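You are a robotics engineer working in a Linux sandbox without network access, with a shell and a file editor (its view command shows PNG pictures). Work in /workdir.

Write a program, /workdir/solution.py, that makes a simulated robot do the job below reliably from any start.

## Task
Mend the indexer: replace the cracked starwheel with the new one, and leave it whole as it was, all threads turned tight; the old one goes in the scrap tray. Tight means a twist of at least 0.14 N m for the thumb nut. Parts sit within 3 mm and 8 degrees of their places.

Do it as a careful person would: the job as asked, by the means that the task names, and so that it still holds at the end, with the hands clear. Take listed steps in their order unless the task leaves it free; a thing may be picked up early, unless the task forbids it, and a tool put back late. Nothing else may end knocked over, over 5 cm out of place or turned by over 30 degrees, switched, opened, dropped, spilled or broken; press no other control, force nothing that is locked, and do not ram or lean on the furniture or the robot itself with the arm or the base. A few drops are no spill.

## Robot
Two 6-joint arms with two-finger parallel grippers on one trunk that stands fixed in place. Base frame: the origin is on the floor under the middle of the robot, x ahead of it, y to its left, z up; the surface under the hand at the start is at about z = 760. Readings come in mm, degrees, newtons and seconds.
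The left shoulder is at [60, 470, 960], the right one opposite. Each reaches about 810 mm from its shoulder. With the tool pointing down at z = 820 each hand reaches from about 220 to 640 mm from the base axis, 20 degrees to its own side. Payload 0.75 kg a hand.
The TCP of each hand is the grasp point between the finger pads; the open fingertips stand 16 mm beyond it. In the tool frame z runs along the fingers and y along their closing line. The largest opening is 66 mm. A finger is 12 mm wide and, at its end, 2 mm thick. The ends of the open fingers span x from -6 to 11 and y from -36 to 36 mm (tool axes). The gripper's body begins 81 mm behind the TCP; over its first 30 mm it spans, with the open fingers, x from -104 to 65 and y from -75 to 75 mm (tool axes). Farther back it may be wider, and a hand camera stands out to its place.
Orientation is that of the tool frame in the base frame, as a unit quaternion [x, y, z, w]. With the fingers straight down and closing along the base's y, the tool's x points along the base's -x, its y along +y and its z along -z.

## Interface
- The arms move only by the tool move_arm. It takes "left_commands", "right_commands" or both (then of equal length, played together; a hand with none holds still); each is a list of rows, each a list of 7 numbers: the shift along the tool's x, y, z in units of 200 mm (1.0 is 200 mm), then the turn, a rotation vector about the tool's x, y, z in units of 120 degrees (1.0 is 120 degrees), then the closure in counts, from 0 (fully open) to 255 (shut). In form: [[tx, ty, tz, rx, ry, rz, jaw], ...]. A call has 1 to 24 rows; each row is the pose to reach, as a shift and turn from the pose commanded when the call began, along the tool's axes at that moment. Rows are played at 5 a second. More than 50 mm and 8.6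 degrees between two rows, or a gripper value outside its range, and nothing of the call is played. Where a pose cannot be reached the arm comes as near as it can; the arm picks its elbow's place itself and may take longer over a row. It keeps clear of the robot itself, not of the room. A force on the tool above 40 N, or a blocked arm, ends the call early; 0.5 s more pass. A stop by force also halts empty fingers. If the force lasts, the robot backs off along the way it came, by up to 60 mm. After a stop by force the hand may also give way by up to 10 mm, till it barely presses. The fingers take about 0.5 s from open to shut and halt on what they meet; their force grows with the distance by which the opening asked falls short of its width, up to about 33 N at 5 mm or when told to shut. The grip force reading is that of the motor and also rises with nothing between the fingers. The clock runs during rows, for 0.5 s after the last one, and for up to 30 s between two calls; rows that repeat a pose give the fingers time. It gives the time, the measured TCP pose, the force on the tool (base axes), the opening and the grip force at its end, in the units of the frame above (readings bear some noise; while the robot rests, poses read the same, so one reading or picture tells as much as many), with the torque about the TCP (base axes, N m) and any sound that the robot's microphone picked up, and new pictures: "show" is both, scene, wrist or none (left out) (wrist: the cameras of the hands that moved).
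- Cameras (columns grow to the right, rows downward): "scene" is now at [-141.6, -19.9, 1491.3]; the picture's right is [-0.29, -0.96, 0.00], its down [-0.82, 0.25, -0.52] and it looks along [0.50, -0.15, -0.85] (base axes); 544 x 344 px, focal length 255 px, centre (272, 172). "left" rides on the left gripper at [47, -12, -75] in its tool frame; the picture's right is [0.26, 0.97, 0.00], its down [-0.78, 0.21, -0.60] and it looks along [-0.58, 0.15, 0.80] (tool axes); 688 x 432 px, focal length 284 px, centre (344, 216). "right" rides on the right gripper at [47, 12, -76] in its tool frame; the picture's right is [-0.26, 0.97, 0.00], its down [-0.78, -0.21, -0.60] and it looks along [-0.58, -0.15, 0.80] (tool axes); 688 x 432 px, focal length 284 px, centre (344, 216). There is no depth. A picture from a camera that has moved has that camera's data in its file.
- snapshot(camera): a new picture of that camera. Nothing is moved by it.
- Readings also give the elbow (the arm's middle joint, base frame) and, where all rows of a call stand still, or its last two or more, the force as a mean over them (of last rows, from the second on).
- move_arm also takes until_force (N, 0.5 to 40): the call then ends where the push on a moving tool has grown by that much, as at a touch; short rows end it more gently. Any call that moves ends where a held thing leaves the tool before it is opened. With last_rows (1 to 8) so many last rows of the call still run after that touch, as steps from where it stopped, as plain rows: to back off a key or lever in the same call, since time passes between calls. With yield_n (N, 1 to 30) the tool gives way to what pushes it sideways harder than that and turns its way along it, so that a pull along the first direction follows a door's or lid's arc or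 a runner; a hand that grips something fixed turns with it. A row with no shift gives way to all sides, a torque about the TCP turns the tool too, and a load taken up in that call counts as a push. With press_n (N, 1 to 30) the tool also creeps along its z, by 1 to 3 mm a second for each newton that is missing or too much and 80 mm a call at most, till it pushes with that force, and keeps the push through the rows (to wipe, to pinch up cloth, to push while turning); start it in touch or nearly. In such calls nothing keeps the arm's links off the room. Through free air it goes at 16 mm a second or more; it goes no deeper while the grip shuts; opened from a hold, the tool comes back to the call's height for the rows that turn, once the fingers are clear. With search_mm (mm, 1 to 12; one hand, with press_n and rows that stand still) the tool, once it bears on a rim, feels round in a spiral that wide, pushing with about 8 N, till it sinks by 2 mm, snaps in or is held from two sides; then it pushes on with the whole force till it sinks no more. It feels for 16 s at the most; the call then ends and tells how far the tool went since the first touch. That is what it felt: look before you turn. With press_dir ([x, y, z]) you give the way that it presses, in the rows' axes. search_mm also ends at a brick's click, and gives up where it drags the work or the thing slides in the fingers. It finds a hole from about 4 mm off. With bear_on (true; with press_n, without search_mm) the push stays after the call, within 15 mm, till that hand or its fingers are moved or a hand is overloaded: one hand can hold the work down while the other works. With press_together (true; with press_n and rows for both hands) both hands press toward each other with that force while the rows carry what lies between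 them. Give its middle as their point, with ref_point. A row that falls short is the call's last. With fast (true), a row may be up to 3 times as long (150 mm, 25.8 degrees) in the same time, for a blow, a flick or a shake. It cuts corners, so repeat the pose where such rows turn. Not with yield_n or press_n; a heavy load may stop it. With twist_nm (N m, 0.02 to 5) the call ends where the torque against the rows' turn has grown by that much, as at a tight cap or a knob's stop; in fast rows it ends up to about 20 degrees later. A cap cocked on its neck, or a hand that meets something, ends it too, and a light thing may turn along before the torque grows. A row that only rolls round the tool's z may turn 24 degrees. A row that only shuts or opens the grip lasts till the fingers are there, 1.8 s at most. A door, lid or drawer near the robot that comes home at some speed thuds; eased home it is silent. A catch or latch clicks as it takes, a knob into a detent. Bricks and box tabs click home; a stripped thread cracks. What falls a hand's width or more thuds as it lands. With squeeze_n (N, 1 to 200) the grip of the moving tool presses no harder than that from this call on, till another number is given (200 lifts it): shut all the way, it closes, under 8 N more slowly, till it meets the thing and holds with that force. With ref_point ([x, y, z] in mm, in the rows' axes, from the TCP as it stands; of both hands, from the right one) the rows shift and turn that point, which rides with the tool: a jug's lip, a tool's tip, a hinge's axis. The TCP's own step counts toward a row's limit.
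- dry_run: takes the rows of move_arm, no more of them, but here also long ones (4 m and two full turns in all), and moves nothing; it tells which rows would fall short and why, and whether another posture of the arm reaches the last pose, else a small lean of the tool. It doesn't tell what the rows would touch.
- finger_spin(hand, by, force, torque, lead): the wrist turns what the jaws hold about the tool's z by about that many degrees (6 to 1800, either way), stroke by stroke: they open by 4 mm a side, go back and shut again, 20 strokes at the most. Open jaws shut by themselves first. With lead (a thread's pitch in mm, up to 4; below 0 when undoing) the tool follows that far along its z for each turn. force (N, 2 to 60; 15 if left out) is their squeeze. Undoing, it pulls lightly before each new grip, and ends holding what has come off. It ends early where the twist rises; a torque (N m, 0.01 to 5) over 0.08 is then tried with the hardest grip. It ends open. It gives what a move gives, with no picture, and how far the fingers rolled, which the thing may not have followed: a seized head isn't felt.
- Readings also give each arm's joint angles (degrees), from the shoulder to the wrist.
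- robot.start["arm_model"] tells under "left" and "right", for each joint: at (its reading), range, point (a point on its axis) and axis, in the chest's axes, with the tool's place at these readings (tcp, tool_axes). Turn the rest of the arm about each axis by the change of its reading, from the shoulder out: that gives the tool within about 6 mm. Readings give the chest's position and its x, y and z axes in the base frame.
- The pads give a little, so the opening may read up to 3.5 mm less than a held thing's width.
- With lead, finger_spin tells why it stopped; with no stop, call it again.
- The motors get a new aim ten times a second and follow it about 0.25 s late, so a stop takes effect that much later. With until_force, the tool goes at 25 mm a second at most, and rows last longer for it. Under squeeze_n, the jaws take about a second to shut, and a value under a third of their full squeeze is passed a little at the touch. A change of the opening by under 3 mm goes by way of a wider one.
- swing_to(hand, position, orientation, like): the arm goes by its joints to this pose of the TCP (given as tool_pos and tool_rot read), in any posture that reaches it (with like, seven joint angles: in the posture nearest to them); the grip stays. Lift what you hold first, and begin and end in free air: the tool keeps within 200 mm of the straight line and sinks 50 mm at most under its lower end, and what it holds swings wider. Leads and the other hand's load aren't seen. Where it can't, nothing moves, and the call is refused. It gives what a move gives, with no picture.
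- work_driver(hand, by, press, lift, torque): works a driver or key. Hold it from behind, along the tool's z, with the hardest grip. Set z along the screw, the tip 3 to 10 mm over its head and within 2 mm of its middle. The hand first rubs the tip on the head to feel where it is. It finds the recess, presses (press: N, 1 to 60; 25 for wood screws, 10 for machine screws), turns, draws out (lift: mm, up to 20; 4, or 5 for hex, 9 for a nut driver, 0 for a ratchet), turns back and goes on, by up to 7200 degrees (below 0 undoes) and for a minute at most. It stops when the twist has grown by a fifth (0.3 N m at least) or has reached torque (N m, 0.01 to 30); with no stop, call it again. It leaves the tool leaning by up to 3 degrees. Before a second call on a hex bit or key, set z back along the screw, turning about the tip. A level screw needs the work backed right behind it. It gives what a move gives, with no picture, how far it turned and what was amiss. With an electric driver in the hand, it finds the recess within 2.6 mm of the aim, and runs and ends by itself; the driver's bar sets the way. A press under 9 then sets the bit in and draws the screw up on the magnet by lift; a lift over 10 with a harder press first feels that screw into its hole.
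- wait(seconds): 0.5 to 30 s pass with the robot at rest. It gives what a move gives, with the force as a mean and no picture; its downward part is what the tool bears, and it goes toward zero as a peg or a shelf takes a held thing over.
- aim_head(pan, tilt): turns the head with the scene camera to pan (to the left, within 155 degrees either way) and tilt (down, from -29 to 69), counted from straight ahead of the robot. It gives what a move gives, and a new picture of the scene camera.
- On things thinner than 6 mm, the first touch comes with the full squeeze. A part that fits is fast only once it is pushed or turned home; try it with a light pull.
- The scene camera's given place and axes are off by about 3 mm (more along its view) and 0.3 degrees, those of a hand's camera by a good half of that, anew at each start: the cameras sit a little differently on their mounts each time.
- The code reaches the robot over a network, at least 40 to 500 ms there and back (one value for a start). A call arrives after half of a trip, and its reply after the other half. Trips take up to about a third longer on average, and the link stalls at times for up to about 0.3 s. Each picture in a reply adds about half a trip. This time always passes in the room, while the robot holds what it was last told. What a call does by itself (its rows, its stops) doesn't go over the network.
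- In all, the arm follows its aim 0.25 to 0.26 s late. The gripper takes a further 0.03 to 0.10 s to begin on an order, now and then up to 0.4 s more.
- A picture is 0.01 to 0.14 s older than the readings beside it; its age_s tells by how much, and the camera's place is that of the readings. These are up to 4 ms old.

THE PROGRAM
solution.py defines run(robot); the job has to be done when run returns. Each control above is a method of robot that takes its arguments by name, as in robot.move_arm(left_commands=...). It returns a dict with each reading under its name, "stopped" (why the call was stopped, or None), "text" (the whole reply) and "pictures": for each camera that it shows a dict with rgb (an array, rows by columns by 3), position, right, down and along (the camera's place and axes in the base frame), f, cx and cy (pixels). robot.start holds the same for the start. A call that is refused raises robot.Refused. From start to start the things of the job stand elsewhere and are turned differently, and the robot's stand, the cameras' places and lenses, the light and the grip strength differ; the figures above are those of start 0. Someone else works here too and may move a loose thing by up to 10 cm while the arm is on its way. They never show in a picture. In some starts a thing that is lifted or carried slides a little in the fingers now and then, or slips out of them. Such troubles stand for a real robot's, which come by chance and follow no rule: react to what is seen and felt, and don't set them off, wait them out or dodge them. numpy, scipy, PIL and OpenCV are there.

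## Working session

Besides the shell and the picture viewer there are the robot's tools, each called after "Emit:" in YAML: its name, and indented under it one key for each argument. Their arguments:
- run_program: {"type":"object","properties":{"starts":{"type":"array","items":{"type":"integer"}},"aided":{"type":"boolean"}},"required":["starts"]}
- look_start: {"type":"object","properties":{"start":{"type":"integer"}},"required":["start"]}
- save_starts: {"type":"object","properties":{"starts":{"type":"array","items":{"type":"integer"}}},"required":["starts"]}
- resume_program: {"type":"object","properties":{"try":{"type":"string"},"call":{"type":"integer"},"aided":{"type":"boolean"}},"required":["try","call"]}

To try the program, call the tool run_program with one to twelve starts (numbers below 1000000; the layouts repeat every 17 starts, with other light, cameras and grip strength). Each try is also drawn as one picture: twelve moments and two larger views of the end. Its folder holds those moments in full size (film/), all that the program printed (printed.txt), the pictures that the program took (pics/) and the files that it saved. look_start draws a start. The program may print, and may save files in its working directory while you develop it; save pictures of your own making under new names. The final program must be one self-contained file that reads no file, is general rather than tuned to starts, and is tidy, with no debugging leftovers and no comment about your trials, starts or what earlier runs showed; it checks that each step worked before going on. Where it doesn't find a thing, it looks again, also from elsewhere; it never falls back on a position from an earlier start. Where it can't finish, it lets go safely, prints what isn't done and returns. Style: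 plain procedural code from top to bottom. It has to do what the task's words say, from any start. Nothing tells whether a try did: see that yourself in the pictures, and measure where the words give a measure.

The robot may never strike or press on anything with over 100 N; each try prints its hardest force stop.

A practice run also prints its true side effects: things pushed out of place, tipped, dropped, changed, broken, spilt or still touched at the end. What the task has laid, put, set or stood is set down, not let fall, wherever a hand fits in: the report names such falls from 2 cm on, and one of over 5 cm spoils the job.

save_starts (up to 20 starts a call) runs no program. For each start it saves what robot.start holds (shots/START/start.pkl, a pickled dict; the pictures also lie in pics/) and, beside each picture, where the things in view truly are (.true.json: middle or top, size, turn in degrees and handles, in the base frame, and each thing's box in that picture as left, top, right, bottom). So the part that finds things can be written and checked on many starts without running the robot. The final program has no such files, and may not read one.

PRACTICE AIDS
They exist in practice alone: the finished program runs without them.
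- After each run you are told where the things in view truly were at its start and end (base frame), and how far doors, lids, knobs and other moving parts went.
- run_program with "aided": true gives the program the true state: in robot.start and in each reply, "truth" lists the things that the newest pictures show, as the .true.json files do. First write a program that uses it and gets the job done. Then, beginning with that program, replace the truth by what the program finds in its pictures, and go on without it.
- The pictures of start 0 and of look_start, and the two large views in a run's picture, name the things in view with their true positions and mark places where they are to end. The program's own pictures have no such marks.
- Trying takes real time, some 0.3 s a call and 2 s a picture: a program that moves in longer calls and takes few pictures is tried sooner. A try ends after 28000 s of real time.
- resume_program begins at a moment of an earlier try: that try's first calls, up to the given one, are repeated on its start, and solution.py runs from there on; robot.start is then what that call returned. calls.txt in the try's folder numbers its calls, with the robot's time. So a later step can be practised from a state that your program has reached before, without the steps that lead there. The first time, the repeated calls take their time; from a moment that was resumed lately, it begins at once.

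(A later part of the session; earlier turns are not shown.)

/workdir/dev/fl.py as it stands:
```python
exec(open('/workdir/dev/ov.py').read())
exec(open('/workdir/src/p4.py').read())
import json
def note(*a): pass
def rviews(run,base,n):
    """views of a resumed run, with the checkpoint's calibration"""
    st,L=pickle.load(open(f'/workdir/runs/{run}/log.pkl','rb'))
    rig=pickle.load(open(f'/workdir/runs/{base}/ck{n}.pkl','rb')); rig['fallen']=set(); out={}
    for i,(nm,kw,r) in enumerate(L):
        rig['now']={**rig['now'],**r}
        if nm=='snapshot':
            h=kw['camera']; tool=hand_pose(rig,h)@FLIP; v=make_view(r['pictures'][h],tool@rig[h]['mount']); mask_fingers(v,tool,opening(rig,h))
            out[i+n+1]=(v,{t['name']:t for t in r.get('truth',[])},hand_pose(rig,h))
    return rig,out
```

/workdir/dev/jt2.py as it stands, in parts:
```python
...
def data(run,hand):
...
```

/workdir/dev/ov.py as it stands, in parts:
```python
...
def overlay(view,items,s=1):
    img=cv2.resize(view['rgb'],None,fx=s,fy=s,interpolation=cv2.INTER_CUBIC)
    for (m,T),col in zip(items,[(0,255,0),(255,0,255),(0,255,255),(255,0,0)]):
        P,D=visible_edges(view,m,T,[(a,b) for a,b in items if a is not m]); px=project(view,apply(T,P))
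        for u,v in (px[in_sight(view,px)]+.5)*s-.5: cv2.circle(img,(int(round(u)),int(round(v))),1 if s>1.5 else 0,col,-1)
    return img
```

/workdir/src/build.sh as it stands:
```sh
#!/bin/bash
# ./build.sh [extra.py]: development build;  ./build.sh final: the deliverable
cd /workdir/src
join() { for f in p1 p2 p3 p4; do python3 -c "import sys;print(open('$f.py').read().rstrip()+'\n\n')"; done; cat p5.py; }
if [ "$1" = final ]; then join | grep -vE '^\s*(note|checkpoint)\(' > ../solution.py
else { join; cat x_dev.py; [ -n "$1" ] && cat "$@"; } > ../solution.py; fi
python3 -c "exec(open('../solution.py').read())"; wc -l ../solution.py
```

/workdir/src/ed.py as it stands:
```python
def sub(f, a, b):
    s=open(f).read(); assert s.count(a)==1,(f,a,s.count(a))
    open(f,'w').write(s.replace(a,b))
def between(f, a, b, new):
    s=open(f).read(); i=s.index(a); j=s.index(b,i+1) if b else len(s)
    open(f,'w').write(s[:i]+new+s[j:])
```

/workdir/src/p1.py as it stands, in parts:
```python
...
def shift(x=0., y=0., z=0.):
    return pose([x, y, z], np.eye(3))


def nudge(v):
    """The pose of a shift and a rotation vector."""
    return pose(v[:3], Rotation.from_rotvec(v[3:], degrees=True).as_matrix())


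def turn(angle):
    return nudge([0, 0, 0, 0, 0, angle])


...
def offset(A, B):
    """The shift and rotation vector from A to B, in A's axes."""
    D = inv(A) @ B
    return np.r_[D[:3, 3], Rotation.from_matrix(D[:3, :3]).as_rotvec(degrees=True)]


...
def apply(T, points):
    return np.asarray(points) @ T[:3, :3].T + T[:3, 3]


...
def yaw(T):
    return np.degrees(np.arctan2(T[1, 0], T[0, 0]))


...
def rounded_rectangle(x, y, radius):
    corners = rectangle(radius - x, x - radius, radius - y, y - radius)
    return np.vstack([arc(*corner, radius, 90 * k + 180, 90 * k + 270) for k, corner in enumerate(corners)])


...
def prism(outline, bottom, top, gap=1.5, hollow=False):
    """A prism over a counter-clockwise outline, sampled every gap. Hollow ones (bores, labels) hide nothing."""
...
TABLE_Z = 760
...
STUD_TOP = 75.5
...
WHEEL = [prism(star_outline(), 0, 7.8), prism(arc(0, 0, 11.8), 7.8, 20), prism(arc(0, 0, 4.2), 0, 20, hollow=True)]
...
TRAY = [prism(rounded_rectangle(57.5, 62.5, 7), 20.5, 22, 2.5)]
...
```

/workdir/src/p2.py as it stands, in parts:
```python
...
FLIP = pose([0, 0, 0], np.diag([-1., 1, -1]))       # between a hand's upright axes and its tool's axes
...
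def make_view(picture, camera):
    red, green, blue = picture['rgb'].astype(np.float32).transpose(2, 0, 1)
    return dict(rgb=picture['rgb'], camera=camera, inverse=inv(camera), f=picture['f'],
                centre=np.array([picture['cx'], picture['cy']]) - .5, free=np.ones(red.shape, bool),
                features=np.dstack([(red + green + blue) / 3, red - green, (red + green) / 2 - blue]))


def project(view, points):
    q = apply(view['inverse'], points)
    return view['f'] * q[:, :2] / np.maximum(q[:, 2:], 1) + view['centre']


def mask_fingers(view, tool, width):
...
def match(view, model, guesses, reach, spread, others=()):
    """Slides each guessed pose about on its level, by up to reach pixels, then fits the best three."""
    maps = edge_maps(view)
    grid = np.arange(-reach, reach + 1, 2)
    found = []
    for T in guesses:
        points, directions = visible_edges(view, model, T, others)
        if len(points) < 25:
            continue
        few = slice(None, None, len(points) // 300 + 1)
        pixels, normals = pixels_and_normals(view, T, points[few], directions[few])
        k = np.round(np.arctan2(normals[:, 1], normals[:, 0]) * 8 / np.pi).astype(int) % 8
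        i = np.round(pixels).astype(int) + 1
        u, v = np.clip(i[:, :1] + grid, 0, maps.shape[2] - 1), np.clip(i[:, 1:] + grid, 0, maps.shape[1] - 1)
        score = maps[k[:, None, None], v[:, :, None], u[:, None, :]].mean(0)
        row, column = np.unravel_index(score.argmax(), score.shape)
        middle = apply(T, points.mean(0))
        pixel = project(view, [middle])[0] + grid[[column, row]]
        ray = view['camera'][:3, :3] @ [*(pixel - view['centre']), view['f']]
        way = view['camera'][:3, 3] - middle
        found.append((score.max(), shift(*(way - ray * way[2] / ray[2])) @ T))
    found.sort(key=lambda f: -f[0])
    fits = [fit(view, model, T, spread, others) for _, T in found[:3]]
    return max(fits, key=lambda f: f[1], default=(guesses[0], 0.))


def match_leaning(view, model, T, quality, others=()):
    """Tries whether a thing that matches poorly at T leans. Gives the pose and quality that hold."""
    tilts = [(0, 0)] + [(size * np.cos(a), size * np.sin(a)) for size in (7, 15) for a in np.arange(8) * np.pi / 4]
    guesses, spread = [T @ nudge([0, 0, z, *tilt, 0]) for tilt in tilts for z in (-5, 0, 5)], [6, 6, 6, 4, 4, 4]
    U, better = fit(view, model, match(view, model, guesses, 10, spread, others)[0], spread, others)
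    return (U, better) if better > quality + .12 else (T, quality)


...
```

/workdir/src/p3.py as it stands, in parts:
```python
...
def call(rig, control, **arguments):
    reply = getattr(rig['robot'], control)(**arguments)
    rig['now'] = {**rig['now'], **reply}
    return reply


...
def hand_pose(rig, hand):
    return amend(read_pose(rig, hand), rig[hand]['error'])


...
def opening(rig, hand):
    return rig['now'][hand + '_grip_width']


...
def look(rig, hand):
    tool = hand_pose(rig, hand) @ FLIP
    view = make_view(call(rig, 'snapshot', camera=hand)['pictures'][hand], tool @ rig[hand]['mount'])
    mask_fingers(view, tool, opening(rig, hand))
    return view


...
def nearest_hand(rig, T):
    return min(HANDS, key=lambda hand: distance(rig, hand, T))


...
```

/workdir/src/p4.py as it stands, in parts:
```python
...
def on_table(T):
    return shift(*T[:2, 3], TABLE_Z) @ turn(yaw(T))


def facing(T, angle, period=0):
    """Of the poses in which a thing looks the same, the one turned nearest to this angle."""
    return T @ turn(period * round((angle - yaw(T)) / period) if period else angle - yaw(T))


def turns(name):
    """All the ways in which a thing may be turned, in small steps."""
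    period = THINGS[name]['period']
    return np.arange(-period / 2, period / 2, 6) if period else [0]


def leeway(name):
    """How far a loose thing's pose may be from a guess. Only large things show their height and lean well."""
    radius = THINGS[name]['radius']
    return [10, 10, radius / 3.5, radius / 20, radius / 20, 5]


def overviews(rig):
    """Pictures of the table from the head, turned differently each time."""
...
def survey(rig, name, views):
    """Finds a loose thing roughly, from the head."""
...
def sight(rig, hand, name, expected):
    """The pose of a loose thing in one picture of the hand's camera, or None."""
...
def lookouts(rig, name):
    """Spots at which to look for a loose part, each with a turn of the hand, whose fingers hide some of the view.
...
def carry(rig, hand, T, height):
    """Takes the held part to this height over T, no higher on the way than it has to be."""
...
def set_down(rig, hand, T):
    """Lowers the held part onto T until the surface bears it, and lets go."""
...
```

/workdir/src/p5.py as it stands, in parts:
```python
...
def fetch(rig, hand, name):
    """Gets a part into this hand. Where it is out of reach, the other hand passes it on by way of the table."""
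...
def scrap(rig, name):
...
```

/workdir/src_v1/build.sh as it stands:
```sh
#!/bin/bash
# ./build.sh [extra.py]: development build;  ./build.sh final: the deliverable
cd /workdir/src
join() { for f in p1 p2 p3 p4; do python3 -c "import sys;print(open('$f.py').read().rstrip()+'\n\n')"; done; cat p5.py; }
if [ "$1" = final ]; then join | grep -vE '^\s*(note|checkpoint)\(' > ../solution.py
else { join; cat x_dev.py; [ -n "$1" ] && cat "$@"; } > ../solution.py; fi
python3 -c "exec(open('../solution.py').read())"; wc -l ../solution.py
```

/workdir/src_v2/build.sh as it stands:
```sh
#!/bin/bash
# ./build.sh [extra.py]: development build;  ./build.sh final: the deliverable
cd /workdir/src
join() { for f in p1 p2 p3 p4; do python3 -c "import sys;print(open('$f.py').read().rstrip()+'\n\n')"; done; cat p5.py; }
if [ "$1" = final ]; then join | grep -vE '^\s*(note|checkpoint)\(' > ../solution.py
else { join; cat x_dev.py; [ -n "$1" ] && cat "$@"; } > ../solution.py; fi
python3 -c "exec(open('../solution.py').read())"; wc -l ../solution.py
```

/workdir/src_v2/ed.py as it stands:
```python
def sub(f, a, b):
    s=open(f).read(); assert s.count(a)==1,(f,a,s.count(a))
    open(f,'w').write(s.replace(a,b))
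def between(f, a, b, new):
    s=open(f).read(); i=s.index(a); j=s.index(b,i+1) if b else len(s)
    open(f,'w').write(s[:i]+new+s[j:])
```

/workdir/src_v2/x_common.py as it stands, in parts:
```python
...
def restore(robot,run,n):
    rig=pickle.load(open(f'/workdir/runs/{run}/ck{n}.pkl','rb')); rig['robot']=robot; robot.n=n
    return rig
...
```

```bash
cd /workdir; grep -H 'sight scrap tray' runs/0{19,20,21,22,25,36}_*/notes.txt 2>/dev/null | awk '{print $5}' | sort | tr '\n' ' '; echo; cat > dev/t10.py <<'E'
exec(open('/workdir/dev/fl.py').read())
import glob,re
from PIL import Image
ims=[]; data=[]
for d in sorted(glob.glob('/workdir/runs/036_*')+glob.glob('/workdir/runs/022_*')):
    run=d.split('/')[-1]
    L=[l for l in open(d+'/notes.txt')]
    n=int([l for l in L if 'CHECKPOINT taking off the collar' in l][0].split()[0])
    ks=sorted({int(l.split()[0]) for l in L if 'sight scrap tray' in l})
    st,log=pickle.load(open(d+'/log.pkl','rb')); rig=pickle.load(open(f'{d}/ck{n}.pkl','rb'))
    # error as last noted before the look
    for k in ks:
        h=log[k-1][1]['camera']
        rig['now']=dict(st)
        for nm,kw,r in log[:k]: rig['now'].update(r)
        e=[l for l in L if l.split()[1:2]==['site'] and int(l.split()[0])<k][-1]
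        if h==nearest_hand(rig,rig['site']): rig[h]['error']=np.array(e.rsplit('[',1)[1].strip(']\n').split(),float)
        else:
            import copy
            later=[l for l in L if 'CHECKPOINT putting' in l][0].split()[0]
            rig[h]['error']=pickle.load(open(f'{d}/ck{later}.pkl','rb'))[h]['error']
        tool=hand_pose(rig,h)@FLIP; v=make_view(log[k-1][2]['pictures'][h],tool@rig[h]['mount']); mask_fingers(v,tool,opening(rig,h))
        others=[(WHEEL,hand_pose(rig,h)@shift(z=-27))]
        data.append((run,k,v,rig['places']['scrap tray'],others))
pickle.dump(data,open('/tmp/tray.pkl','wb'))
for run,k,v,T0,others in data:
    T,q=match(v,TRAY,[T0@turn(a) for a in turns('scrap tray')],52,leeway('scrap tray'),others)
    print(run,k,'%.2f'%q,offset(np.eye(4),T))
    if '304' in run or '300' in run or '311' in run: ims.append(overlay(v,[(TRAY,T)]))
Image.fromarray(np.vstack([np.hstack(ims[i:i+2]) for i in (0,2)])).save('/workdir/dev/m.png')
E
python3 dev/t10.py
```

```text
0.46 0.61 0.70 0.77 0.78 0.78 0.79 0.79 0.81 0.81 0.81 0.82 0.82 0.83 0.83 0.83 0.83 0.84 0.85 0.86 0.86 0.86 0.86 0.87 0.88 0.88 0.88 0.88 0.89 0.90 0.90 0.90 0.90 0.90 
022_start100 163 0.89 [ 375.7  209.5  764.     0.3    1.1 -179.1]
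022_start101 166 0.89 [322.7 168.9 761.9   0.9   0.2  -0.7]
022_start102 173 0.90 [330.  159.5 763.1   0.2  -0.9 178.8]
022_start103 204 0.90 [327.1 119.7 758.9  -0.3  -0.3  -0. ]
022_start104 180 0.83 [322.8 162.9 761.9  -0.2  -0.3 179.9]
022_start105 207 0.78 [ 321.   117.7  762.9   -0.3    0.7 -179.9]
022_start106 215 0.82 [372.6 122.9 759.5  -0.1  -0.1   0.7]
022_start107 157 0.79 [327.2 223.8 759.8  -0.4   0.3 180. ]
022_start108 151 0.87 [324.6 267.5 759.9  -0.2  -0.2   0.7]
022_start109 206 0.84 [324.5 109.3 764.5  -0.9  -0.3  -1.1]
022_start110 238 0.87 [374.9 109.3 764.1  -0.6   0.5 179. ]
022_start111 163 0.88 [324.2 172.8 760.3   1.4   0.2   0.2]
036_start300 163 0.79 [325.7 164.5 763.4  -0.   -0.1  -1.4]
036_start301 172 0.85 [315.2 167.6 761.9   0.7   0.2  -0. ]
036_start302 175 0.89 [323.9 159.7 762.1   0.9   0.2  -0.1]
036_start303 180 0.66 [ 319.2  171.7  762.2    0.3    0.5 -179.3]
036_start304 169 0.78 [374.5 212.8 763.2   0.3   0.1 -88.2]
036_start304 178 0.77 [374.2 214.2 762.3   0.2  -0.1 -88.2]
036_start305 183 0.84 [323.8 168.6 766.4  -1.3   0.1  -0.9]
036_start306 184 0.80 [320.4 165.3 765.5  -1.2  -0.1  -1.3]
036_start307 190 0.86 [ 325.8  115.7  763.7   -0.2    1.2 -179.7]
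036_start308 166 0.81 [ 320.   161.8  764.9    0.1    0.6 -179.8]
036_start309 189 0.84 [327.6 109.5 763.   -0.1  -0.9 179.3]
036_start310 206 0.82 [372.1 114.8 764.9   1.    0.5 -90. ]
036_start311 156 0.82 [332.4 214.  764.9   0.7   1.1 -89.9]
```

View /workdir/dev/m.png

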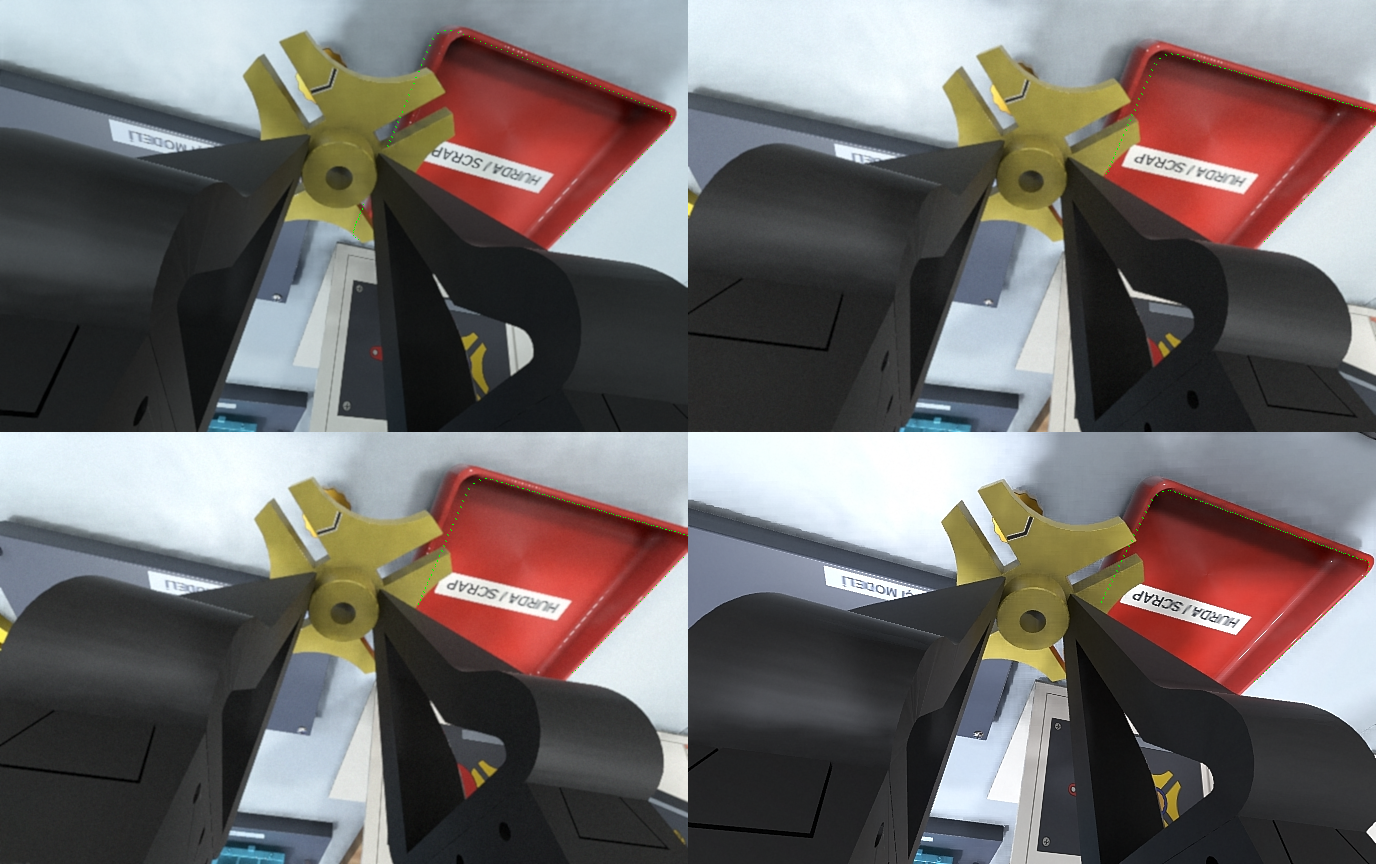

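```bash
cd /workdir; python3 - <<'E'
import json,glob
d=json.load(open(glob.glob('/workdir/shots/0/pics/*scene.true.json')[0])); d=d if isinstance(d,list) else d['things']
print([t for t in d if 'tray' in t['name']])
E
cat > dev/t11.py <<'E'
exec(open('/workdir/dev/fl.py').read())
from multiprocessing import Pool
data=pickle.load(open('/tmp/tray.pkl','rb'))
def one(w):
    M=[prism(rounded_rectangle(57.5,62.5,7),20.5,22,2.5)]
    if w==-1: M=[prism(rounded_rectangle(57.5,62.5,7),22,22,2.5,hollow=True)]
    if w>0: M=[prism(rounded_rectangle(57.5,62.5,7),21.9,22,2.5,hollow=True),prism(rounded_rectangle(57.5-w,62.5-w,3),21.9,22,2.5,hollow=True)]
    Q=[];Z=[];Y=[]
    for run,k,v,T0,others in data:
        T,q=match(v,M,[T0@turn(a) for a in turns('scrap tray')],52,leeway('scrap tray'),others)
        Q.append(q); Z.append(T[2,3]-760); Y.append(abs(np.sin(np.radians(yaw(T))))>.5)
    return w,np.sort(Q).round(2)[[0,1,2,5,12,-1]].tolist(),np.mean(Z).round(1),np.std(Z).round(1),sum(Y)
for r in Pool(2).map(one,[-1,3,4,5,6]): print(r)
E
OMP_NUM_THREADS=1 python3 dev/t11.py
```

```text
[{'name': 'scrap tray', 'top': [320.0, 170.0, 764.0], 'size': [116.0, 106.0], 'yaw': -90.0}, {'name': 'scrap tray', 'centre': [320.0, 170.0, 771.0], 'size': [125.0, 115.0, 22.0], 'yaw': -90.0, 'tilt': 0, 'foot_top_z': [760.0, 782.0], 'box': [151, 168, 195, 210]}]
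(-1, [0.5, 0.79, 0.8, 0.82, 0.86, 0.97], np.float64(1.6), np.float64(2.6), np.int64(3))
(3, [0.49, 0.5, 0.53, 0.56, 0.64, 0.93], np.float64(0.8), np.float64(1.7), np.int64(1))
(4, [0.36, 0.42, 0.43, 0.45, 0.47, 0.51], np.float64(0.2), np.float64(1.3), np.int64(1))
(5, [0.31, 0.41, 0.44, 0.45, 0.47, 0.51], np.float64(-0.4), np.float64(1.4), np.int64(2))
(6, [0.32, 0.35, 0.37, 0.42, 0.46, 0.5], np.float64(1.1), np.float64(2.0), np.int64(4))
```

```bash
cd /workdir/src; cat > /tmp/e.py <<'E'
from ed import *
between('p5.py','''    if not carry(rig, hand, facing(shift(-5, -95)''','''    if not set_down(rig, hand, facing(on_table(tray)''','''    for height in (60, 100):
        if not carry(rig, hand, facing(shift(-5, -95) @ rig['places']['scrap tray'], 0), height):
            return False
        tray = sight(rig, hand, 'scrap tray', rig['places']['scrap tray'])
        if tray is not None:
            break
    else:
        survey(rig, 'scrap tray', overviews(rig))
        return False
''')
E
PYTHONPATH=. python3 /tmp/e.py; grep -h "CHECKPOINT taking off the collar" ../runs/036_start304/notes.txt; cat > x9.py <<'E'
def main(robot):
    rig=restore(robot,'036_start304',151); name='old wheel'; hand='left'
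    fetch(rig,hand,name); T0=rig['places']['scrap tray']
    for h in (60,100,60,100,80):
        carry(rig,hand,facing(shift(-5,-95)@T0,0),h)
        rig['places']['scrap tray']=T0; sight(rig,hand,'scrap tray',T0)
    print(scrap(rig,name))
E
./build.sh x9.py
```

```text
151 CHECKPOINT taking off the collar 151 265.00
1366 ../solution.py
```

Emit:
resume_program:
  try: "036_start304"
  call: 151
  aided: false

```text
start 304: the program ran to its end; ended at 326 s after 38 calls; force stops 0; side effects: none; picture: runs/037_start304/film.png
truly, at the start (base frame, mm): new starwheel middle [480.0, -116.0, 770.0], turned 36.0 degrees; cracked starwheel middle [460.0, 62.0, 801.0], turned -90.0 degrees; scrap tray top [370.0, 220.0, 764.0], turned -90.0 degrees; driver disc middle [462.0, 5.0, 794.0], turned to 0.0 degrees (shut 0.0, open 360.0); scrap tray middle [370.0, 220.0, 771.0], turned -90.0 degrees; indexer leaflet middle [551.0, 375.0, 893.0], turned -90.0 degrees
truly, at the end (base frame, mm): new starwheel middle [480.0, -116.0, 770.0], turned 36.0 degrees; thrust collar middle [295.0, 89.0, 766.0], turned -91.0 degrees; thumb nut middle [348.0, 107.0, 767.0], turned -117.0 degrees; cracked starwheel middle [366.0, 225.0, 774.0], turned -90.0 degrees; scrap tray top [370.0, 221.0, 764.0], turned -90.0 degrees; scrap tray middle [370.0, 221.0, 771.0], turned -90.0 degrees; indexer leaflet middle [551.0, 375.0, 893.0], turned -90.0 degrees; driver disc middle [462.0, 5.0, 794.0], turned to 0.0 degrees (shut 0.0, open 360.0)
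truly, parts that move: driver disc turns from 0 (shut) to 360 (open) degrees: 0 at the start, 0 to 0 on the way, 0 at the end
True
```

```bash
cd /workdir; grep -E 'sight|put' runs/037_start304/notes.txt
```

```text
171 sight scrap tray 0.85 [ 366.1  211.9  759.7    0.6   -0.2 -178.3] 
173 sight scrap tray 0.87 [ 366.3  212.2  758.9    0.2   -0.2 -178.6] 
175 sight scrap tray 0.90 [ 366.3  211.6  759.6    0.3   -0.1 -178.4] 
177 sight scrap tray 0.82 [ 366.1  212.2  759.2    0.2   -0.1 -178.5] 
179 sight scrap tray 0.82 [ 366.4  211.4  759.3    0.4   -0.2 -178.5] 
181 sight scrap tray 0.89 [ 366.6  211.8  760.1    0.5    0.1 -178.3] 
187 put old wheel 4 [366.  211.5 760.    0.    0.    1.6] 
189 sight old wheel 0.78 [366.3 217.  762.9   0.5  -1.3   1.4] 
```

```bash
cd /workdir/src; ./build.sh final; cd ..; awk 'length>120{print FILENAME": "FNR": "length}' solution.py; grep -nE 'note\(|checkpoint|truth|pickle|open\(' solution.py; python3 -m pyflakes solution.py 2>&1 | head; python3 - <<'E'
import ast,re
s=open('/workdir/solution.py').read(); t=ast.parse(s)
names=[n.name for n in t.body if isinstance(n,ast.FunctionDef)]+[x.id for n in t.body if isinstance(n,ast.Assign) for x in n.targets if isinstance(x,ast.Name)]
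print('unused',[n for n in names if len(re.findall(r'\b'+n+r'\b',s))<2]); print('dups',[n for n in set(names) if names.count(n)>1])
for f in t.body:
    if isinstance(f,ast.FunctionDef):
        st={x.id for x in ast.walk(f) if isinstance(x,ast.Name) and isinstance(x.ctx,ast.Store)}|{a.arg for a in f.args.args}
        ld={x.id for x in ast.walk(f) if isinstance(x,ast.Name) and isinstance(x.ctx,ast.Load)}
        if st-ld-{'_'}: print(f.name,'unused locals',st-ld-{'_'})
        if st&set(names): print(f.name,'shadows',st&set(names))
E
sed -n '/^# -* finding things/,/^# -* work at the post/p' solution.py
```

```text
1286 ../solution.py
python3.13: No module named pyflakes
unused ['run']
dups []
match shadows {'middle'}
match_leaning shadows {'tilt'}
overviews shadows {'tilt'}
carry shadows {'level'}
# ---------------------------------------------------------------- finding things
# rig['site'] is the indexer's pose; rig['places'] holds where each loose thing was last seen or let go.

def on_table(T):
    return shift(*T[:2, 3], TABLE_Z) @ turn(yaw(T))


def facing(T, angle, period=0):
    """Of the poses in which a thing looks the same, the one turned nearest to this angle."""
    return T @ turn(period * round((angle - yaw(T)) / period) if period else angle - yaw(T))


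def turns(name):
    """All the ways in which a thing may be turned, in small steps."""
    period = THINGS[name]['period']
    return np.arange(-period / 2, period / 2, 6) if period else [0]


def leeway(name):
    """How far a loose thing's pose may be from a guess. Only large things show their height and lean well."""
    radius = THINGS[name]['radius']
    return [10, 10, radius / 3.5, radius / 20, radius / 20, 5]


def overviews(rig):
    """Pictures of the table from the head, turned differently each time."""
    for hand in HANDS:
        withdraw(rig, hand)
    for pan, tilt in ((0, 52), (-22, 56), (22, 56)):
        picture = call(rig, 'aim_head', pan=pan, tilt=tilt)['pictures']['scene']
        yield make_view(picture, camera_pose(picture))


def survey_indexer(rig):
    """Finds the indexer by its red driver. Gives the picture that showed it."""
    for view in overviews(rig):
        found = [match(view, assembly(rig['on_post']), [T @ turn(a) @ shift(y=56) for a in (-8, 0, 8)], 4,
                       [10, 10, 1, .3, .3, 5]) for T in blobs(view, 'red', 28, 38)[:5]]
        T, quality = max(found, key=lambda f: f[1], default=(None, 0))
        if quality > .72:
            rig['site'] = on_table(T)
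            return view
    raise RuntimeError('the indexer is nowhere to be seen')


def plate_gap(rig, T):
    """How far a place is from the indexer's plate; below zero on it."""
    x, y = offset(rig['site'], T)[:2]
    return max(PLATE[0] - x, x - PLATE[1], PLATE[2] - y, y - PLATE[3])


def look_alikes(rig, name):
    """The radius and the pose of each other thing that has this one's colour."""
    places = {**rig['places'], **{other: rig['site'] @ shift(z=THINGS[other]['seat']) for other in rig['on_post']}}
    return [(THINGS[other]['radius'], T) for other, T in places.items()
            if other != name and THINGS[other]['colour'] == THINGS[name]['colour']]


def may_be(rig, name, T):
    """Whether a loose thing can lie there: in reach, off the leaflet, and not where another thing is."""
    x, y = offset(rig['site'], T)[:2]
    if distance(rig, nearest_hand(rig, T), T) > REACH + 20 or x < -215 or x > -15 and y > 85:
        return False
    if name == 'scrap tray':
        return plate_gap(rig, T) > 30
    return all(apart(T, U) > 1.4 * min(radius, THINGS[name]['radius']) for radius, U in look_alikes(rig, name))


def candidates(rig, view, name):
    """Patches of a thing's colour and size that belong to no other thing, near where it was if that is known."""
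    thing, last, eye = THINGS[name], rig['places'].get(name), view['camera'][:3, 3]
    found = []
    for T in blobs(view, thing['colour'], thing['radius'], thing['height'] / 2):
        ray = (T[:3, 3] - eye) / norm(T[:3, 3] - eye)
        alone = all(norm(np.cross(ray, U[:3, 3] - eye)) > radius + 3 for radius, U in look_alikes(rig, name))
        if alone and may_be(rig, name, T) and (last is None or apart(T, last) < 220):
            found.append(T)
    return found


def survey(rig, name, views):
    """Finds a loose thing roughly, from the head."""
    for view in views:
        for T in candidates(rig, view, name)[:1]:
            guesses = [T @ turn(a) for a in turns(name)]
            T = match(view, THINGS[name]['model'], guesses, 4, [5, 5, 1, .3, .3, 5])[0]
            rig['places'][name] = on_table(T)
            return True
    return False


def held(rig, hand):
    arm = rig[hand]
    return [(THINGS[arm['holds']]['model'], hand_pose(rig, hand) @ arm['hold'])] if arm['holds'] else []


def calibrate(rig, hand, view, seen):
    """Corrects the hand's pose and its picture by where it saw the indexer."""
    fix = rig['site'] @ inv(seen)
    rig[hand]['error'] = difference(read_pose(rig, hand), fix @ hand_pose(rig, hand))
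    view.update(camera=fix @ view['camera'], inverse=inv(fix @ view['camera']))


def sight_indexer(rig, hand):
    """Finds the indexer with this hand's camera, looking from several sides if need be."""
    model, spread = assembly(rig['on_post']), [20, 20, 20, 6, 6, 6]
    for x, y in ((-45, 0), (-90, -40), (-30, 20)):
        fly(rig, hand, rig['site'] @ shift(x, y, 150))
        view = look(rig, hand)
        guesses = [shift(z=z) @ rig['site'] @ turn(a) for a in (-6, -2, 2, 6) for z in (-12, 0, 12)]
        T, quality = fit(view, model, match(view, model, guesses, 44, spread)[0], spread)
        if quality > .62:
            calibrate(rig, hand, view, T)
            return
    raise RuntimeError(f'the {hand} hand cannot make out the indexer')


def middle(name):
    """From the pose of the nut or the collar to the middle of its rim."""
    return shift(z=THINGS[name]['height'] - 5)


def askew(name, T):
    """Whether the nut or the collar lies on its rim or upside down."""
    return 'wheel' not in name and lean(T) > 20


def levels(rig, T):
    """The heights of the surfaces on which something may lie at this place: table, plate and wheel."""
    return (0, 18.6, 38.8) if plate_gap(rig, T) < 8 else (0,)


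def match_tipped(view, name, spots, slopes):
    """Matches the nut or the collar at one of these spots, tipped over any way by one of these angles."""
    thing, guesses = THINGS[name], []
    for slope in slopes:
        sin, cos = np.abs(tilt(slope)[::2, 2])
        for heading in np.linspace(0, 360, int(3 + 15 * sin), endpoint=False):
            lying = shift(z=thing['radius'] * sin + 5 * cos) @ turn(heading) @ tilt(slope) @ inv(middle(name))
            guesses += [spot @ lying for spot in spots]
    T = match(view, thing['model'], guesses, 12, [5, 5, 5, 5, 5, 5])[0]
    return match(view, thing['model'], [T @ turn(a) for a in turns(name)], 2, [3, 3, 3, 3, 3, 5])


def plainly_seen(view, name, T):
    """Whether most of a round part is in the picture, and not edge-on, where any straight edges would pass for it."""
    thing, ray = THINGS[name], apply(inv(T @ middle(name)), view['camera'][:3, 3])
    rim = apply(T @ middle(name), np.insert(arc(0, 0, thing['radius']), 2, 0, axis=1))
    return abs(ray[2]) > .12 * norm(ray) and in_sight(view, project(view, rim)).mean() > .5


def sight_fallen(rig, hand, name, expected):
    """The pose of a nut or collar that has fallen and may lie any way up, in one picture, or None."""
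    thing, view, found = THINGS[name], look(rig, hand), []
    patches = [T for T in blobs(view, thing['colour'], thing['radius'], 7) if may_be(rig, name, T)]
    for patch in sorted(patches, key=lambda T: apart(T, expected))[:8]:
        ray = view['camera'][:3, 3] - patch[:3, 3]
        spots = [shift(*ray * z / ray[2]) @ patch for z in levels(rig, patch)]
        flat, flipped, tipped = (match_tipped(view, name, spots, slopes) for slopes in ([0], [180], range(30, 151, 20)))
        if name == 'thumb nut' and flipped[1] > flat[1] - .17:      # its boss may show only faintly
            flat = flipped[0], max(flat[1], flipped[1])
        found += [(T, quality) for T, quality in (flat, (tipped[0], tipped[1] - .05))
                  if quality > .7 and may_be(rig, name, T) and plainly_seen(view, name, T)]
        if any(quality > .82 for _, quality in found):
            break
    return max(found, key=lambda f: f[1], default=(None, 0))[0]


def sight(rig, hand, name, expected):
    """The pose of a loose thing in one picture of the hand's camera, or None."""
    thing, view = THINGS[name], look(rig, hand)
    for spot in [expected] + candidates(rig, view, name)[:3]:
        guesses = [spot @ shift(z=z) @ turn(a) for z in levels(rig, spot) for a in turns(name)]
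        T, quality = match(view, thing['model'], guesses, 20 + int(thing['radius'] / 2), leeway(name), held(rig, hand))
        if .3 < quality < .7 and 'wheel' in name:
            T, quality = match_leaning(view, thing['model'], T, quality, held(rig, hand))
        if quality > .66 and may_be(rig, name, T):
            rig['places'][name] = on_table(T)
            return T
    return None


def lookouts(rig, name):
    """Spots at which to look for a loose part, each with a turn of the hand, whose fingers hide some of the view.

    First comes the place where it was last seen, then each patch of its colour that the head sees."""
    last, patches = rig['places'][name], []
    for angle in (0, -55, 55):
        yield last, angle
    for view in overviews(rig):
        patches += [T for T in candidates(rig, view, name)[:3] if all(apart(T, U) > 25 for U in patches)]
    for T in patches:
        yield T, 0
        yield T, -55


def locate(rig, hand, name):
    """The pose of a loose part, or None if it is at none of its lookouts."""
    for spot, angle in lookouts(rig, name):
        fly(rig, hand, facing(spot, angle) @ shift(-10, 0, 125))
        T = (sight_fallen if name in rig['fallen'] else sight)(rig, hand, name, spot)
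        if T is not None and name in rig['fallen']:
            angle = yaw(grip_pose(rig, hand, name, T)) if 20 < lean(T) < 160 else angle
            move(rig, hand, drawn_in(rig, hand, shift(*T[:3, 3] + [0, 0, 65]) @ turn(angle)), 15)
            T = sight_fallen(rig, hand, name, T)
        if T is not None:
            rig['places'][name] = on_table(T)
            return T
    return None


def track_held(rig, hand, view):
    """Measures how the held part sits in the fingers."""
    arm, H, thing = rig[hand], hand_pose(rig, hand), THINGS[rig[hand]['holds']]
    guesses = [H @ arm['hold'] @ turn(a) for a in [0, *turns(arm['holds'])]]
    T, quality = match(view, thing['model'], guesses, 4, [3, 1, 3, .15, .15, 4])
    if quality < .75:
        T, quality = match_leaning(view, thing['model'], T, quality)
    if quality > .45:
        arm['hold'] = facing(inv(H) @ T, 0, thing['period'])
    x, _, z = arm['hold'][:3, 3]
    arm['square'] = quality > .45 and abs(x) < 5 and z + thing['grip'] > -4.5 and lean(arm['hold']) < 3.5


def track(rig, hand):
    """Measures the hand's error anew, close to the indexer, and the part that it holds."""
    view, model, spread = look(rig, hand), assembly(rig['on_post']), [4, 4, 4, 1.5, 1.5, 1.5]
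    if rig[hand]['holds']:
        track_held(rig, hand, view)
    T, quality = fit(view, model, rig['site'], spread, held(rig, hand))
    if quality < .6:
        U, better = match(view, model, [rig['site'] @ shift(z=z) for z in (-5, 0, 5)], 16, spread, held(rig, hand))
        T, quality = (U, better) if better > quality + .08 else (T, quality)
    if quality > .5:
        calibrate(rig, hand, view, T)
    return view


def sight_on_post(rig, hand, name):
    """The pose of a part that sits on the post, above the others, or None."""
    thing, site = THINGS[name], rig['site']
    if norm(offset(site @ shift(z=100), hand_pose(rig, hand))[:3]) > 25:
        fly(rig, hand, site @ shift(-10, 0, 115))
    view = track(rig, hand)
    below = [(assembly([other for other in rig['on_post'] if other != name]), site)]
    heights = [thing['seat']] + [z for z in (38.8, 63.5, 70) if z > thing['seat'] + 3]
    guesses = [site @ shift(z=z) @ turn(a) for z in heights for a in turns(name)]
    T, quality = match(view, thing['model'], guesses, 0, [.5, .5, 3, .3, .3, 4], below)
    return facing(T, yaw(site), thing['period']) if quality > .5 else None


# ---------------------------------------------------------------- handling parts

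def holding(rig, hand):
    arm = rig[hand]
    if arm['holds'] and abs(opening(rig, hand) - THINGS[arm['holds']]['width']) > 3:
        rig['fallen'] |= {arm['holds']} & {'thumb nut', 'collar'}
        arm['holds'] = None
    return arm['holds'] is not None


def part_pose(rig, hand):
    return hand_pose(rig, hand) @ rig[hand]['hold']


def let_go(rig, hand):
    set_jaws(rig, hand, max(opening(rig, hand), 24) + 15)
    rig[hand]['holds'] = None
    move(rig, hand, drawn_in(rig, hand, shift(z=35) @ hand_pose(rig, hand)), 8)


def turning_spot(rig, hand, name):
    """A place with room to tilt the hand to the left and to the right."""
    return facing(free_spot(rig, name, [hand], 30), -90 if hand == 'left' else 90)


def grip_pose(rig, hand, name, T):
    """The hand's pose for a part: along its axis if it is upright, else across its rim."""
    if not askew(name, T):
        return T @ shift(z=THINGS[name]['grip'])
    centre, spot = shift(*(T @ middle(name))[:3, 3]), turning_spot(rig, hand, name)
    if lean(T) < 160:
        return facing(centre @ turn(yaw(T @ tilt(-90))), yaw(spot) / 4, 180) @ shift(3, 0, 11)
    if apart(T, spot) < 25:
        return facing(centre, yaw(spot)) @ tilt(30) @ shift(3, 0, 16)
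    return centre @ turn(grip_turn(rig, name, centre)) @ shift(z=13)


def grasp(rig, hand, name, T):
    """Lowers the open fingers round a part and shuts them. Backs off unless they have it."""
    if settle(rig, hand, grip_pose(rig, hand, name, T), 1, 5):
        set_jaws(rig, hand, 0)
        hold = inv(hand_pose(rig, hand)) @ T
        hold[1, 3] = 0
        rig[hand].update(holds=name, hold=hold)
    if not holding(rig, hand):
        let_go(rig, hand)
    return holding(rig, hand)


def gaps(rig, name, T):
    """How far a place is from the edge of each other thing that it does not lie on; below zero inside it."""
    plate = [plate_gap(rig, T)] if T[2, 3] < TABLE_Z + 12 else []
    return plate + [apart(T, rig['site']) - 40, apart(T, rig['site'] @ shift(y=-56)) - 28] + [
        np.abs(offset(U, T)[:2]).max() - 62.5 if other == 'scrap tray' else apart(T, U) - THINGS[other]['radius']
        for other, U in rig['places'].items() if other != name]


def grip_turn(rig, name, T):
    """The turn of the hand at which its fingers have room beside a part."""
    span = THINGS[name]['radius'] + 11

    def room(angle):
        return min(15, *(min(gaps(rig, name, shift(*T[:3, 3]) @ turn(angle) @ shift(y=y))) for y in (-span, span)))

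    return -30 if 'wheel' in name else max(sorted(range(-100, 80, 10), key=abs), key=room)


def pick(rig, hand, name, T):
    """Closes in on a loose part, making sure that it is still there, and takes it."""
    thing = THINGS[name]
    if not askew(name, T):
        T = facing(T, grip_turn(rig, name, T), thing['period'])
    set_jaws(rig, hand, thing['width'] + 18)
    for height, tolerance in ((50, 5), (17, 2)):
        settle(rig, hand, drawn_in(rig, hand, grip_pose(rig, hand, name, T) @ shift(z=height)), tolerance, 15)
        guesses = [shift(z=z) @ T @ turn(a) for z in (0, -5, 5) for a in turns(name)]
        T, quality = match(look(rig, hand), thing['model'], guesses, 14, leeway(name))
        if quality < .5:
            return False
    return grasp(rig, hand, name, T)


def carry(rig, hand, T, height):
    """Takes the held part to this height over T, no higher on the way than it has to be."""
    arm, start = rig[hand], part_pose(rig, hand)
    way = apply(inv(rig['site']), np.linspace(start[:3, 3], T[:3, 3], 40))
    by_post = (np.hypot(way[:, 0], way[:, 1] + 30) < THINGS[arm['holds']]['radius'] + 75).any()
    level = max(height, STUD_TOP + 14 if by_post else 42)
    lift = max(0, TABLE_Z + level - start[2, 3])
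    for goal, step in ((shift(z=lift) @ start, 6), (T @ shift(z=level), 20), (T @ shift(z=height), 12)):
        if norm(offset(part_pose(rig, hand), goal)) > 5:
            move(rig, hand, goal @ inv(arm['hold']), step)
        rig['places'][arm['holds']] = on_table(part_pose(rig, hand))
        if not holding(rig, hand):
            return False
    return True


def set_down(rig, hand, T):
    """Lowers the held part onto T until the surface bears it, and lets go."""
    name = rig[hand]['holds']
    if not carry(rig, hand, T, 14):
        return False
    for depth in range(0, 30, 4):
        goal = T @ shift(z=-depth) @ inv(rig[hand]['hold'])
        move(rig, hand, goal, 3, touching=True)
        if blocked(rig, hand, goal) or not holding(rig, hand):
            break
    rig['places'][name] = on_table(part_pose(rig, hand))
    let_go(rig, hand)
    return True


def tip_upright(rig, hand):
    """Sets down a part that is held askew with the hand tilted, so that it tips toward upright."""
    arm, name = rig[hand], rig[hand]['holds']
    slope = np.degrees(np.arctan2(*arm['hold'][:3:2, 2]))
    centre, spot = shift(*(arm['hold'] @ middle(name))[:3, 3]), turning_spot(rig, hand, name)
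    arm['hold'] = centre @ shift(z=-THINGS[name]['radius'])
    if carry(rig, hand, spot, 42):
        if abs(slope) < 160:
            arm['hold'] = centre @ tilt(np.clip(slope, -33, 48)) @ shift(z=-THINGS[name]['radius'])
        set_down(rig, hand, spot)


def free_spot(rig, name, hands, room=0):
    """A clear place in front of the indexer that these hands reach; for one hand, well to its side."""
    radius = THINGS[name]['radius'] + room
    wish = np.mean([rig[hand]['shoulder'][1, 3] for hand in hands]) / 4

    def cost(T):
        too_far = max(distance(rig, hand, T) for hand in hands) - REACH + 15
        too_near = radius + 28 - min(gaps(rig, name, T) + gaps(rig, name, T @ shift(x=-12)))
        return 50 * max(0, too_far) + 20 * max(0, too_near) + abs(T[1, 3] - wish) + .2 * apart(rig['site'], T)

    spots = [rig['site'] @ shift(x, y) for x in np.arange(radius - 180, -85 - radius, 5) for y in range(-250, 251, 5)]
    return min(spots, key=cost)


# ---------------------------------------------------------------- work at the post
```

```bash
cd /workdir/src; cat > /tmp/e.py <<'E'
from ed import *
sub('p2.py','''        middle = apply(T, points.mean(0))
        pixel = project(view, [middle])[0] + grid[[column, row]]''','''        centre = apply(T, points.mean(0))
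        pixel = project(view, [centre])[0] + grid[[column, row]]''')
sub('p2.py',"view['camera'][:3, 3] - middle","view['camera'][:3, 3] - centre")
sub('p2.py',"[T @ nudge([0, 0, z, *tilt, 0]) for tilt in tilts for z in (-5, 0, 5)]","[T @ nudge([0, 0, z, x, y, 0]) for x, y in tilts for z in (-5, 0, 5)]")
sub('p4.py','''    for pan, tilt in ((0, 52), (-22, 56), (22, 56)):
        picture = call(rig, 'aim_head', pan=pan, tilt=tilt)''','''    for pan, down in ((0, 52), (-22, 56), (22, 56)):
        picture = call(rig, 'aim_head', pan=pan, tilt=down)''')
sub('p4.py','''    level = max(height, STUD_TOP + 14 if by_post else 42)
    lift = max(0, TABLE_Z + level - start[2, 3])
    for goal, step in ((shift(z=lift) @ start, 6), (T @ shift(z=level), 20),''','''    cruise = max(height, STUD_TOP + 14 if by_post else 42)
    lift = max(0, TABLE_Z + cruise - start[2, 3])
    for goal, step in ((shift(z=lift) @ start, 6), (T @ shift(z=cruise), 20),''')
sub('p4.py',"+ [0, 0, 65])","+ [0, 0, 80])")
sub('p4.py',"""holds where each loose thing was last seen or let go.
""","""holds where each loose thing was last seen or let go;
# rig['fallen'] names the small parts that have left the fingers and may lie any way up.
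""")
sub('p4.py','''    """The pose of a loose part, or None if it is at none of its lookouts."""''','''    """The pose of a loose part, or None if it is at none of its lookouts. A fallen one gets a second, closer look."""''')
sub('p4.py','''    """The hand's pose for a part: along its axis if it is upright, else across its rim."""''','''    """The hand's pose for a part: along its axis if it is upright, else across its rim.

    An upside-down nut is first moved to the turning spot, and taken there at a slant."""''')
E
PYTHONPATH=. python3 /tmp/e.py; ./build.sh x8.py; echo '{"seed":11,"count":9,"run":"036_start300","n":0,"wild":0.7}' > /dev/null; N=$(grep "CHECKPOINT fitting the collar" ../runs/036_start301/notes.txt | cut -d' ' -f1); echo "{\"seed\":11,\"count\":9,\"run\":\"036_start301\",\"n\":$N,\"wild\":0.7}" | tee ../dev/cfg.json
```

```text
1401 ../solution.py
{"seed":11,"count":9,"run":"036_start301","n":266,"wild":0.7}
```

Emit:
resume_program:
  try: "036_start301"
  call: 266
  aided: true

```text
start 301: the program ran to its end; ended at 1172 s after 312 calls; force stops 0; side effects: none; picture: runs/038_start301/film.png
truly, at the start (base frame, mm): new starwheel middle [424.0, -152.0, 770.0], turned -82.0 degrees; thrust collar middle [410.0, 12.0, 817.0], turned -90.0 degrees; thumb nut middle [410.0, 12.0, 831.0], turned -90.0 degrees; cracked starwheel middle [410.0, 12.0, 801.0], turned -90.0 degrees; scrap tray top [320.0, 170.0, 764.0], turned -90.0 degrees; scrap tray middle [320.0, 170.0, 771.0], turned -90.0 degrees; driver disc middle [412.0, -45.0, 794.0], turned to 0.0 degrees (shut 0.0, open 360.0); indexer leaflet middle [493.0, 321.0, 893.0], turned -89.0 degrees
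truly, at the end (base frame, mm): new starwheel middle [410.0, 12.0, 801.0], turned -90.0 degrees; thrust collar middle [410.0, 12.0, 817.0], turned -90.0 degrees; thumb nut middle [327.0, 48.0, 773.0], turned -91.0 degrees; cracked starwheel middle [322.0, 163.0, 774.0], turned -89.0 degrees; scrap tray top [320.0, 170.0, 764.0], turned -90.0 degrees; driver disc middle [412.0, -45.0, 794.0], turned to 0.0 degrees (shut 0.0, open 360.0); scrap tray middle [320.0, 170.0, 771.0], turned -90.0 degrees; indexer leaflet middle [493.0, 321.0, 893.0], turned -89.0 degrees
truly, parts that move: driver disc turns from 0 (shut) to 360 (open) degrees: 0 at the start, 0 to 0 on the way, 0 at the end
0 call 282 dropped at [-96.6  29.6  91.2] landed (array([-75.6,  32.8]), (-3.0, -91.0, 90))
FAILED 1 the thumb nut could not be picked up 578
```

```bash
cd /workdir; awk '$1>=280' runs/038_start301/notes.txt | grep -v '  fallen' | cut -c1-170 | head -24; echo; awk '$1>=280 && $1<330' runs/038_start301/notes.txt | grep '  fallen' | awk '$5>.6 || $6>.6 || $7>.6' | cut -c1-120 | head -24; ls runs/038_start301/pics | grep png | head -24 | tr '\n' ' '
```

```text
394       move l [244.6 283.5 953.9] [ 2.3 -3.1  7.9 -1.5 -1.2 -0.1] [-2.0, 3.2, -0.5] 37.80
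420       move l [243.9 284.  953.8] [ 1.7 -3.9  7.7 -1.2 -1.1  0.5] [-2.4, 4.0, -0.8] 37.80
446       move l [243.6 283.5 954.5] [ 2.6 -3.3  7.5 -1.3 -1.2  0.5] [-2.5, 4.4, -0.7] 37.80
469       move l [246.1 283.2 952.5] [ 1.6 -3.1  7.8 -1.3 -1.1  0.2] [-2.7, 4.1, -0.9] 37.80
492       move l [244.6 282.1 952.2] [ 1.  -2.1  8.9 -1.3 -1.   0. ] [-1.8, 4.4, -1.3] 37.80
518       move l [245.8 283.8 952.4] [ 0.4 -3.6  8.  -1.3 -1.1  0.1] [-3.0, 4.2, -1.3] 37.80
544       move l [243.4 283.1 952.8] [ 2.5 -3.   8.3 -1.3 -1.2  0. ] [-3.1, 4.3, -0.9] 37.80
570       move l [243.3 283.3 952.3] [ 2.5 -3.8  8.7 -1.  -1.   0.3] [-1.4, 4.5, -1.1] 37.80

284    fallen [322.  52.] 0.51 0.48 0.70 112.50 [342.2  44.7 777.9]
284    fallen [334. 142.] 0.40 0.33 0.79 124.60 [331.9 144.5 778.7]
284    fallen [424.  32.] 0.41 0.35 0.70 119.15 [414.8  46.6 777. ]
284    fallen [290. 184.] 0.28 0.28 0.65 55.36 [284.7 170.6 766.9]
286    fallen [322.  50.] 0.39 0.44 0.88 89.82 [326.6  49.8 772.7]
288    fallen [334. 142.] 0.36 0.29 0.77 54.09 [321.7 133.9 767.5]
291    fallen [320.  54.] 0.47 0.39 0.92 93.09 [327.4  50.  771.9]
291    fallen [400. -14.] 0.39 0.25 0.73 69.78 [392.3  -4.7 769.1]
291    fallen [328. 144.] 0.44 0.34 0.81 125.33 [332.8 143.5 778.3]
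291    fallen [434.  -8.] 0.32 0.32 0.62 118.25 [450.2   0.4 777.4]
291    fallen [336. 186.] 0.43 0.34 0.84 116.49 [322.  186.2 776.7]
303    fallen [322.  52.] 0.52 0.47 0.70 110.86 [342.3  41.4 777.2]
303    fallen [334. 142.] 0.45 0.39 0.78 57.00 [321.3 134.3 767.9]
305    fallen [322.  48.] 0.43 0.40 0.86 89.55 [326.6  50.  773.4]
305    fallen [344. 150.] 0.40 0.36 0.75 111.49 [340.5 153.8 776.3]
305    fallen [402. -30.] 0.40 0.39 0.65 49.39 [389.4 -10.4 786.1]
307    fallen [334. 142.] 0.38 0.32 0.73 126.08 [332.3 144.3 778.6]
307    fallen [430.  32.] 0.42 0.38 0.61 128.68 [424.1  32.9 797.9]
310    fallen [334. 142.] 0.41 0.35 0.63 55.83 [321.7 133.9 766.9]
310    fallen [290. 184.] 0.26 0.24 0.66 55.54 [284.1 170.3 767.3]
312    fallen [322.  48.] 0.36 0.36 0.74 72.56 [324.2  45.5 771.6]
312    fallen [342. 148.] 0.40 0.35 0.75 113.20 [340.2 153.7 776.3]
312    fallen [402. -28.] 0.42 0.37 0.66 49.81 [376.4   2.  806.9]
314    fallen [320.  54.] 0.47 0.38 0.85 93.37 [327.3  50.  771.8]
311_left.png 315_left.png 318_left.png 320_left.png 330_left.png 332_left.png 334_left.png 338_left.png 343_scene.png 344_scene.png 345_scene.png 350_left.png 352_left.png 354_left.png 357_left.png 360_left.png 362_left.png 367_scene.png 368_scene.png 369_scene.png 374_left.png 376_left.png 378_left.png 381_left.png 
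```

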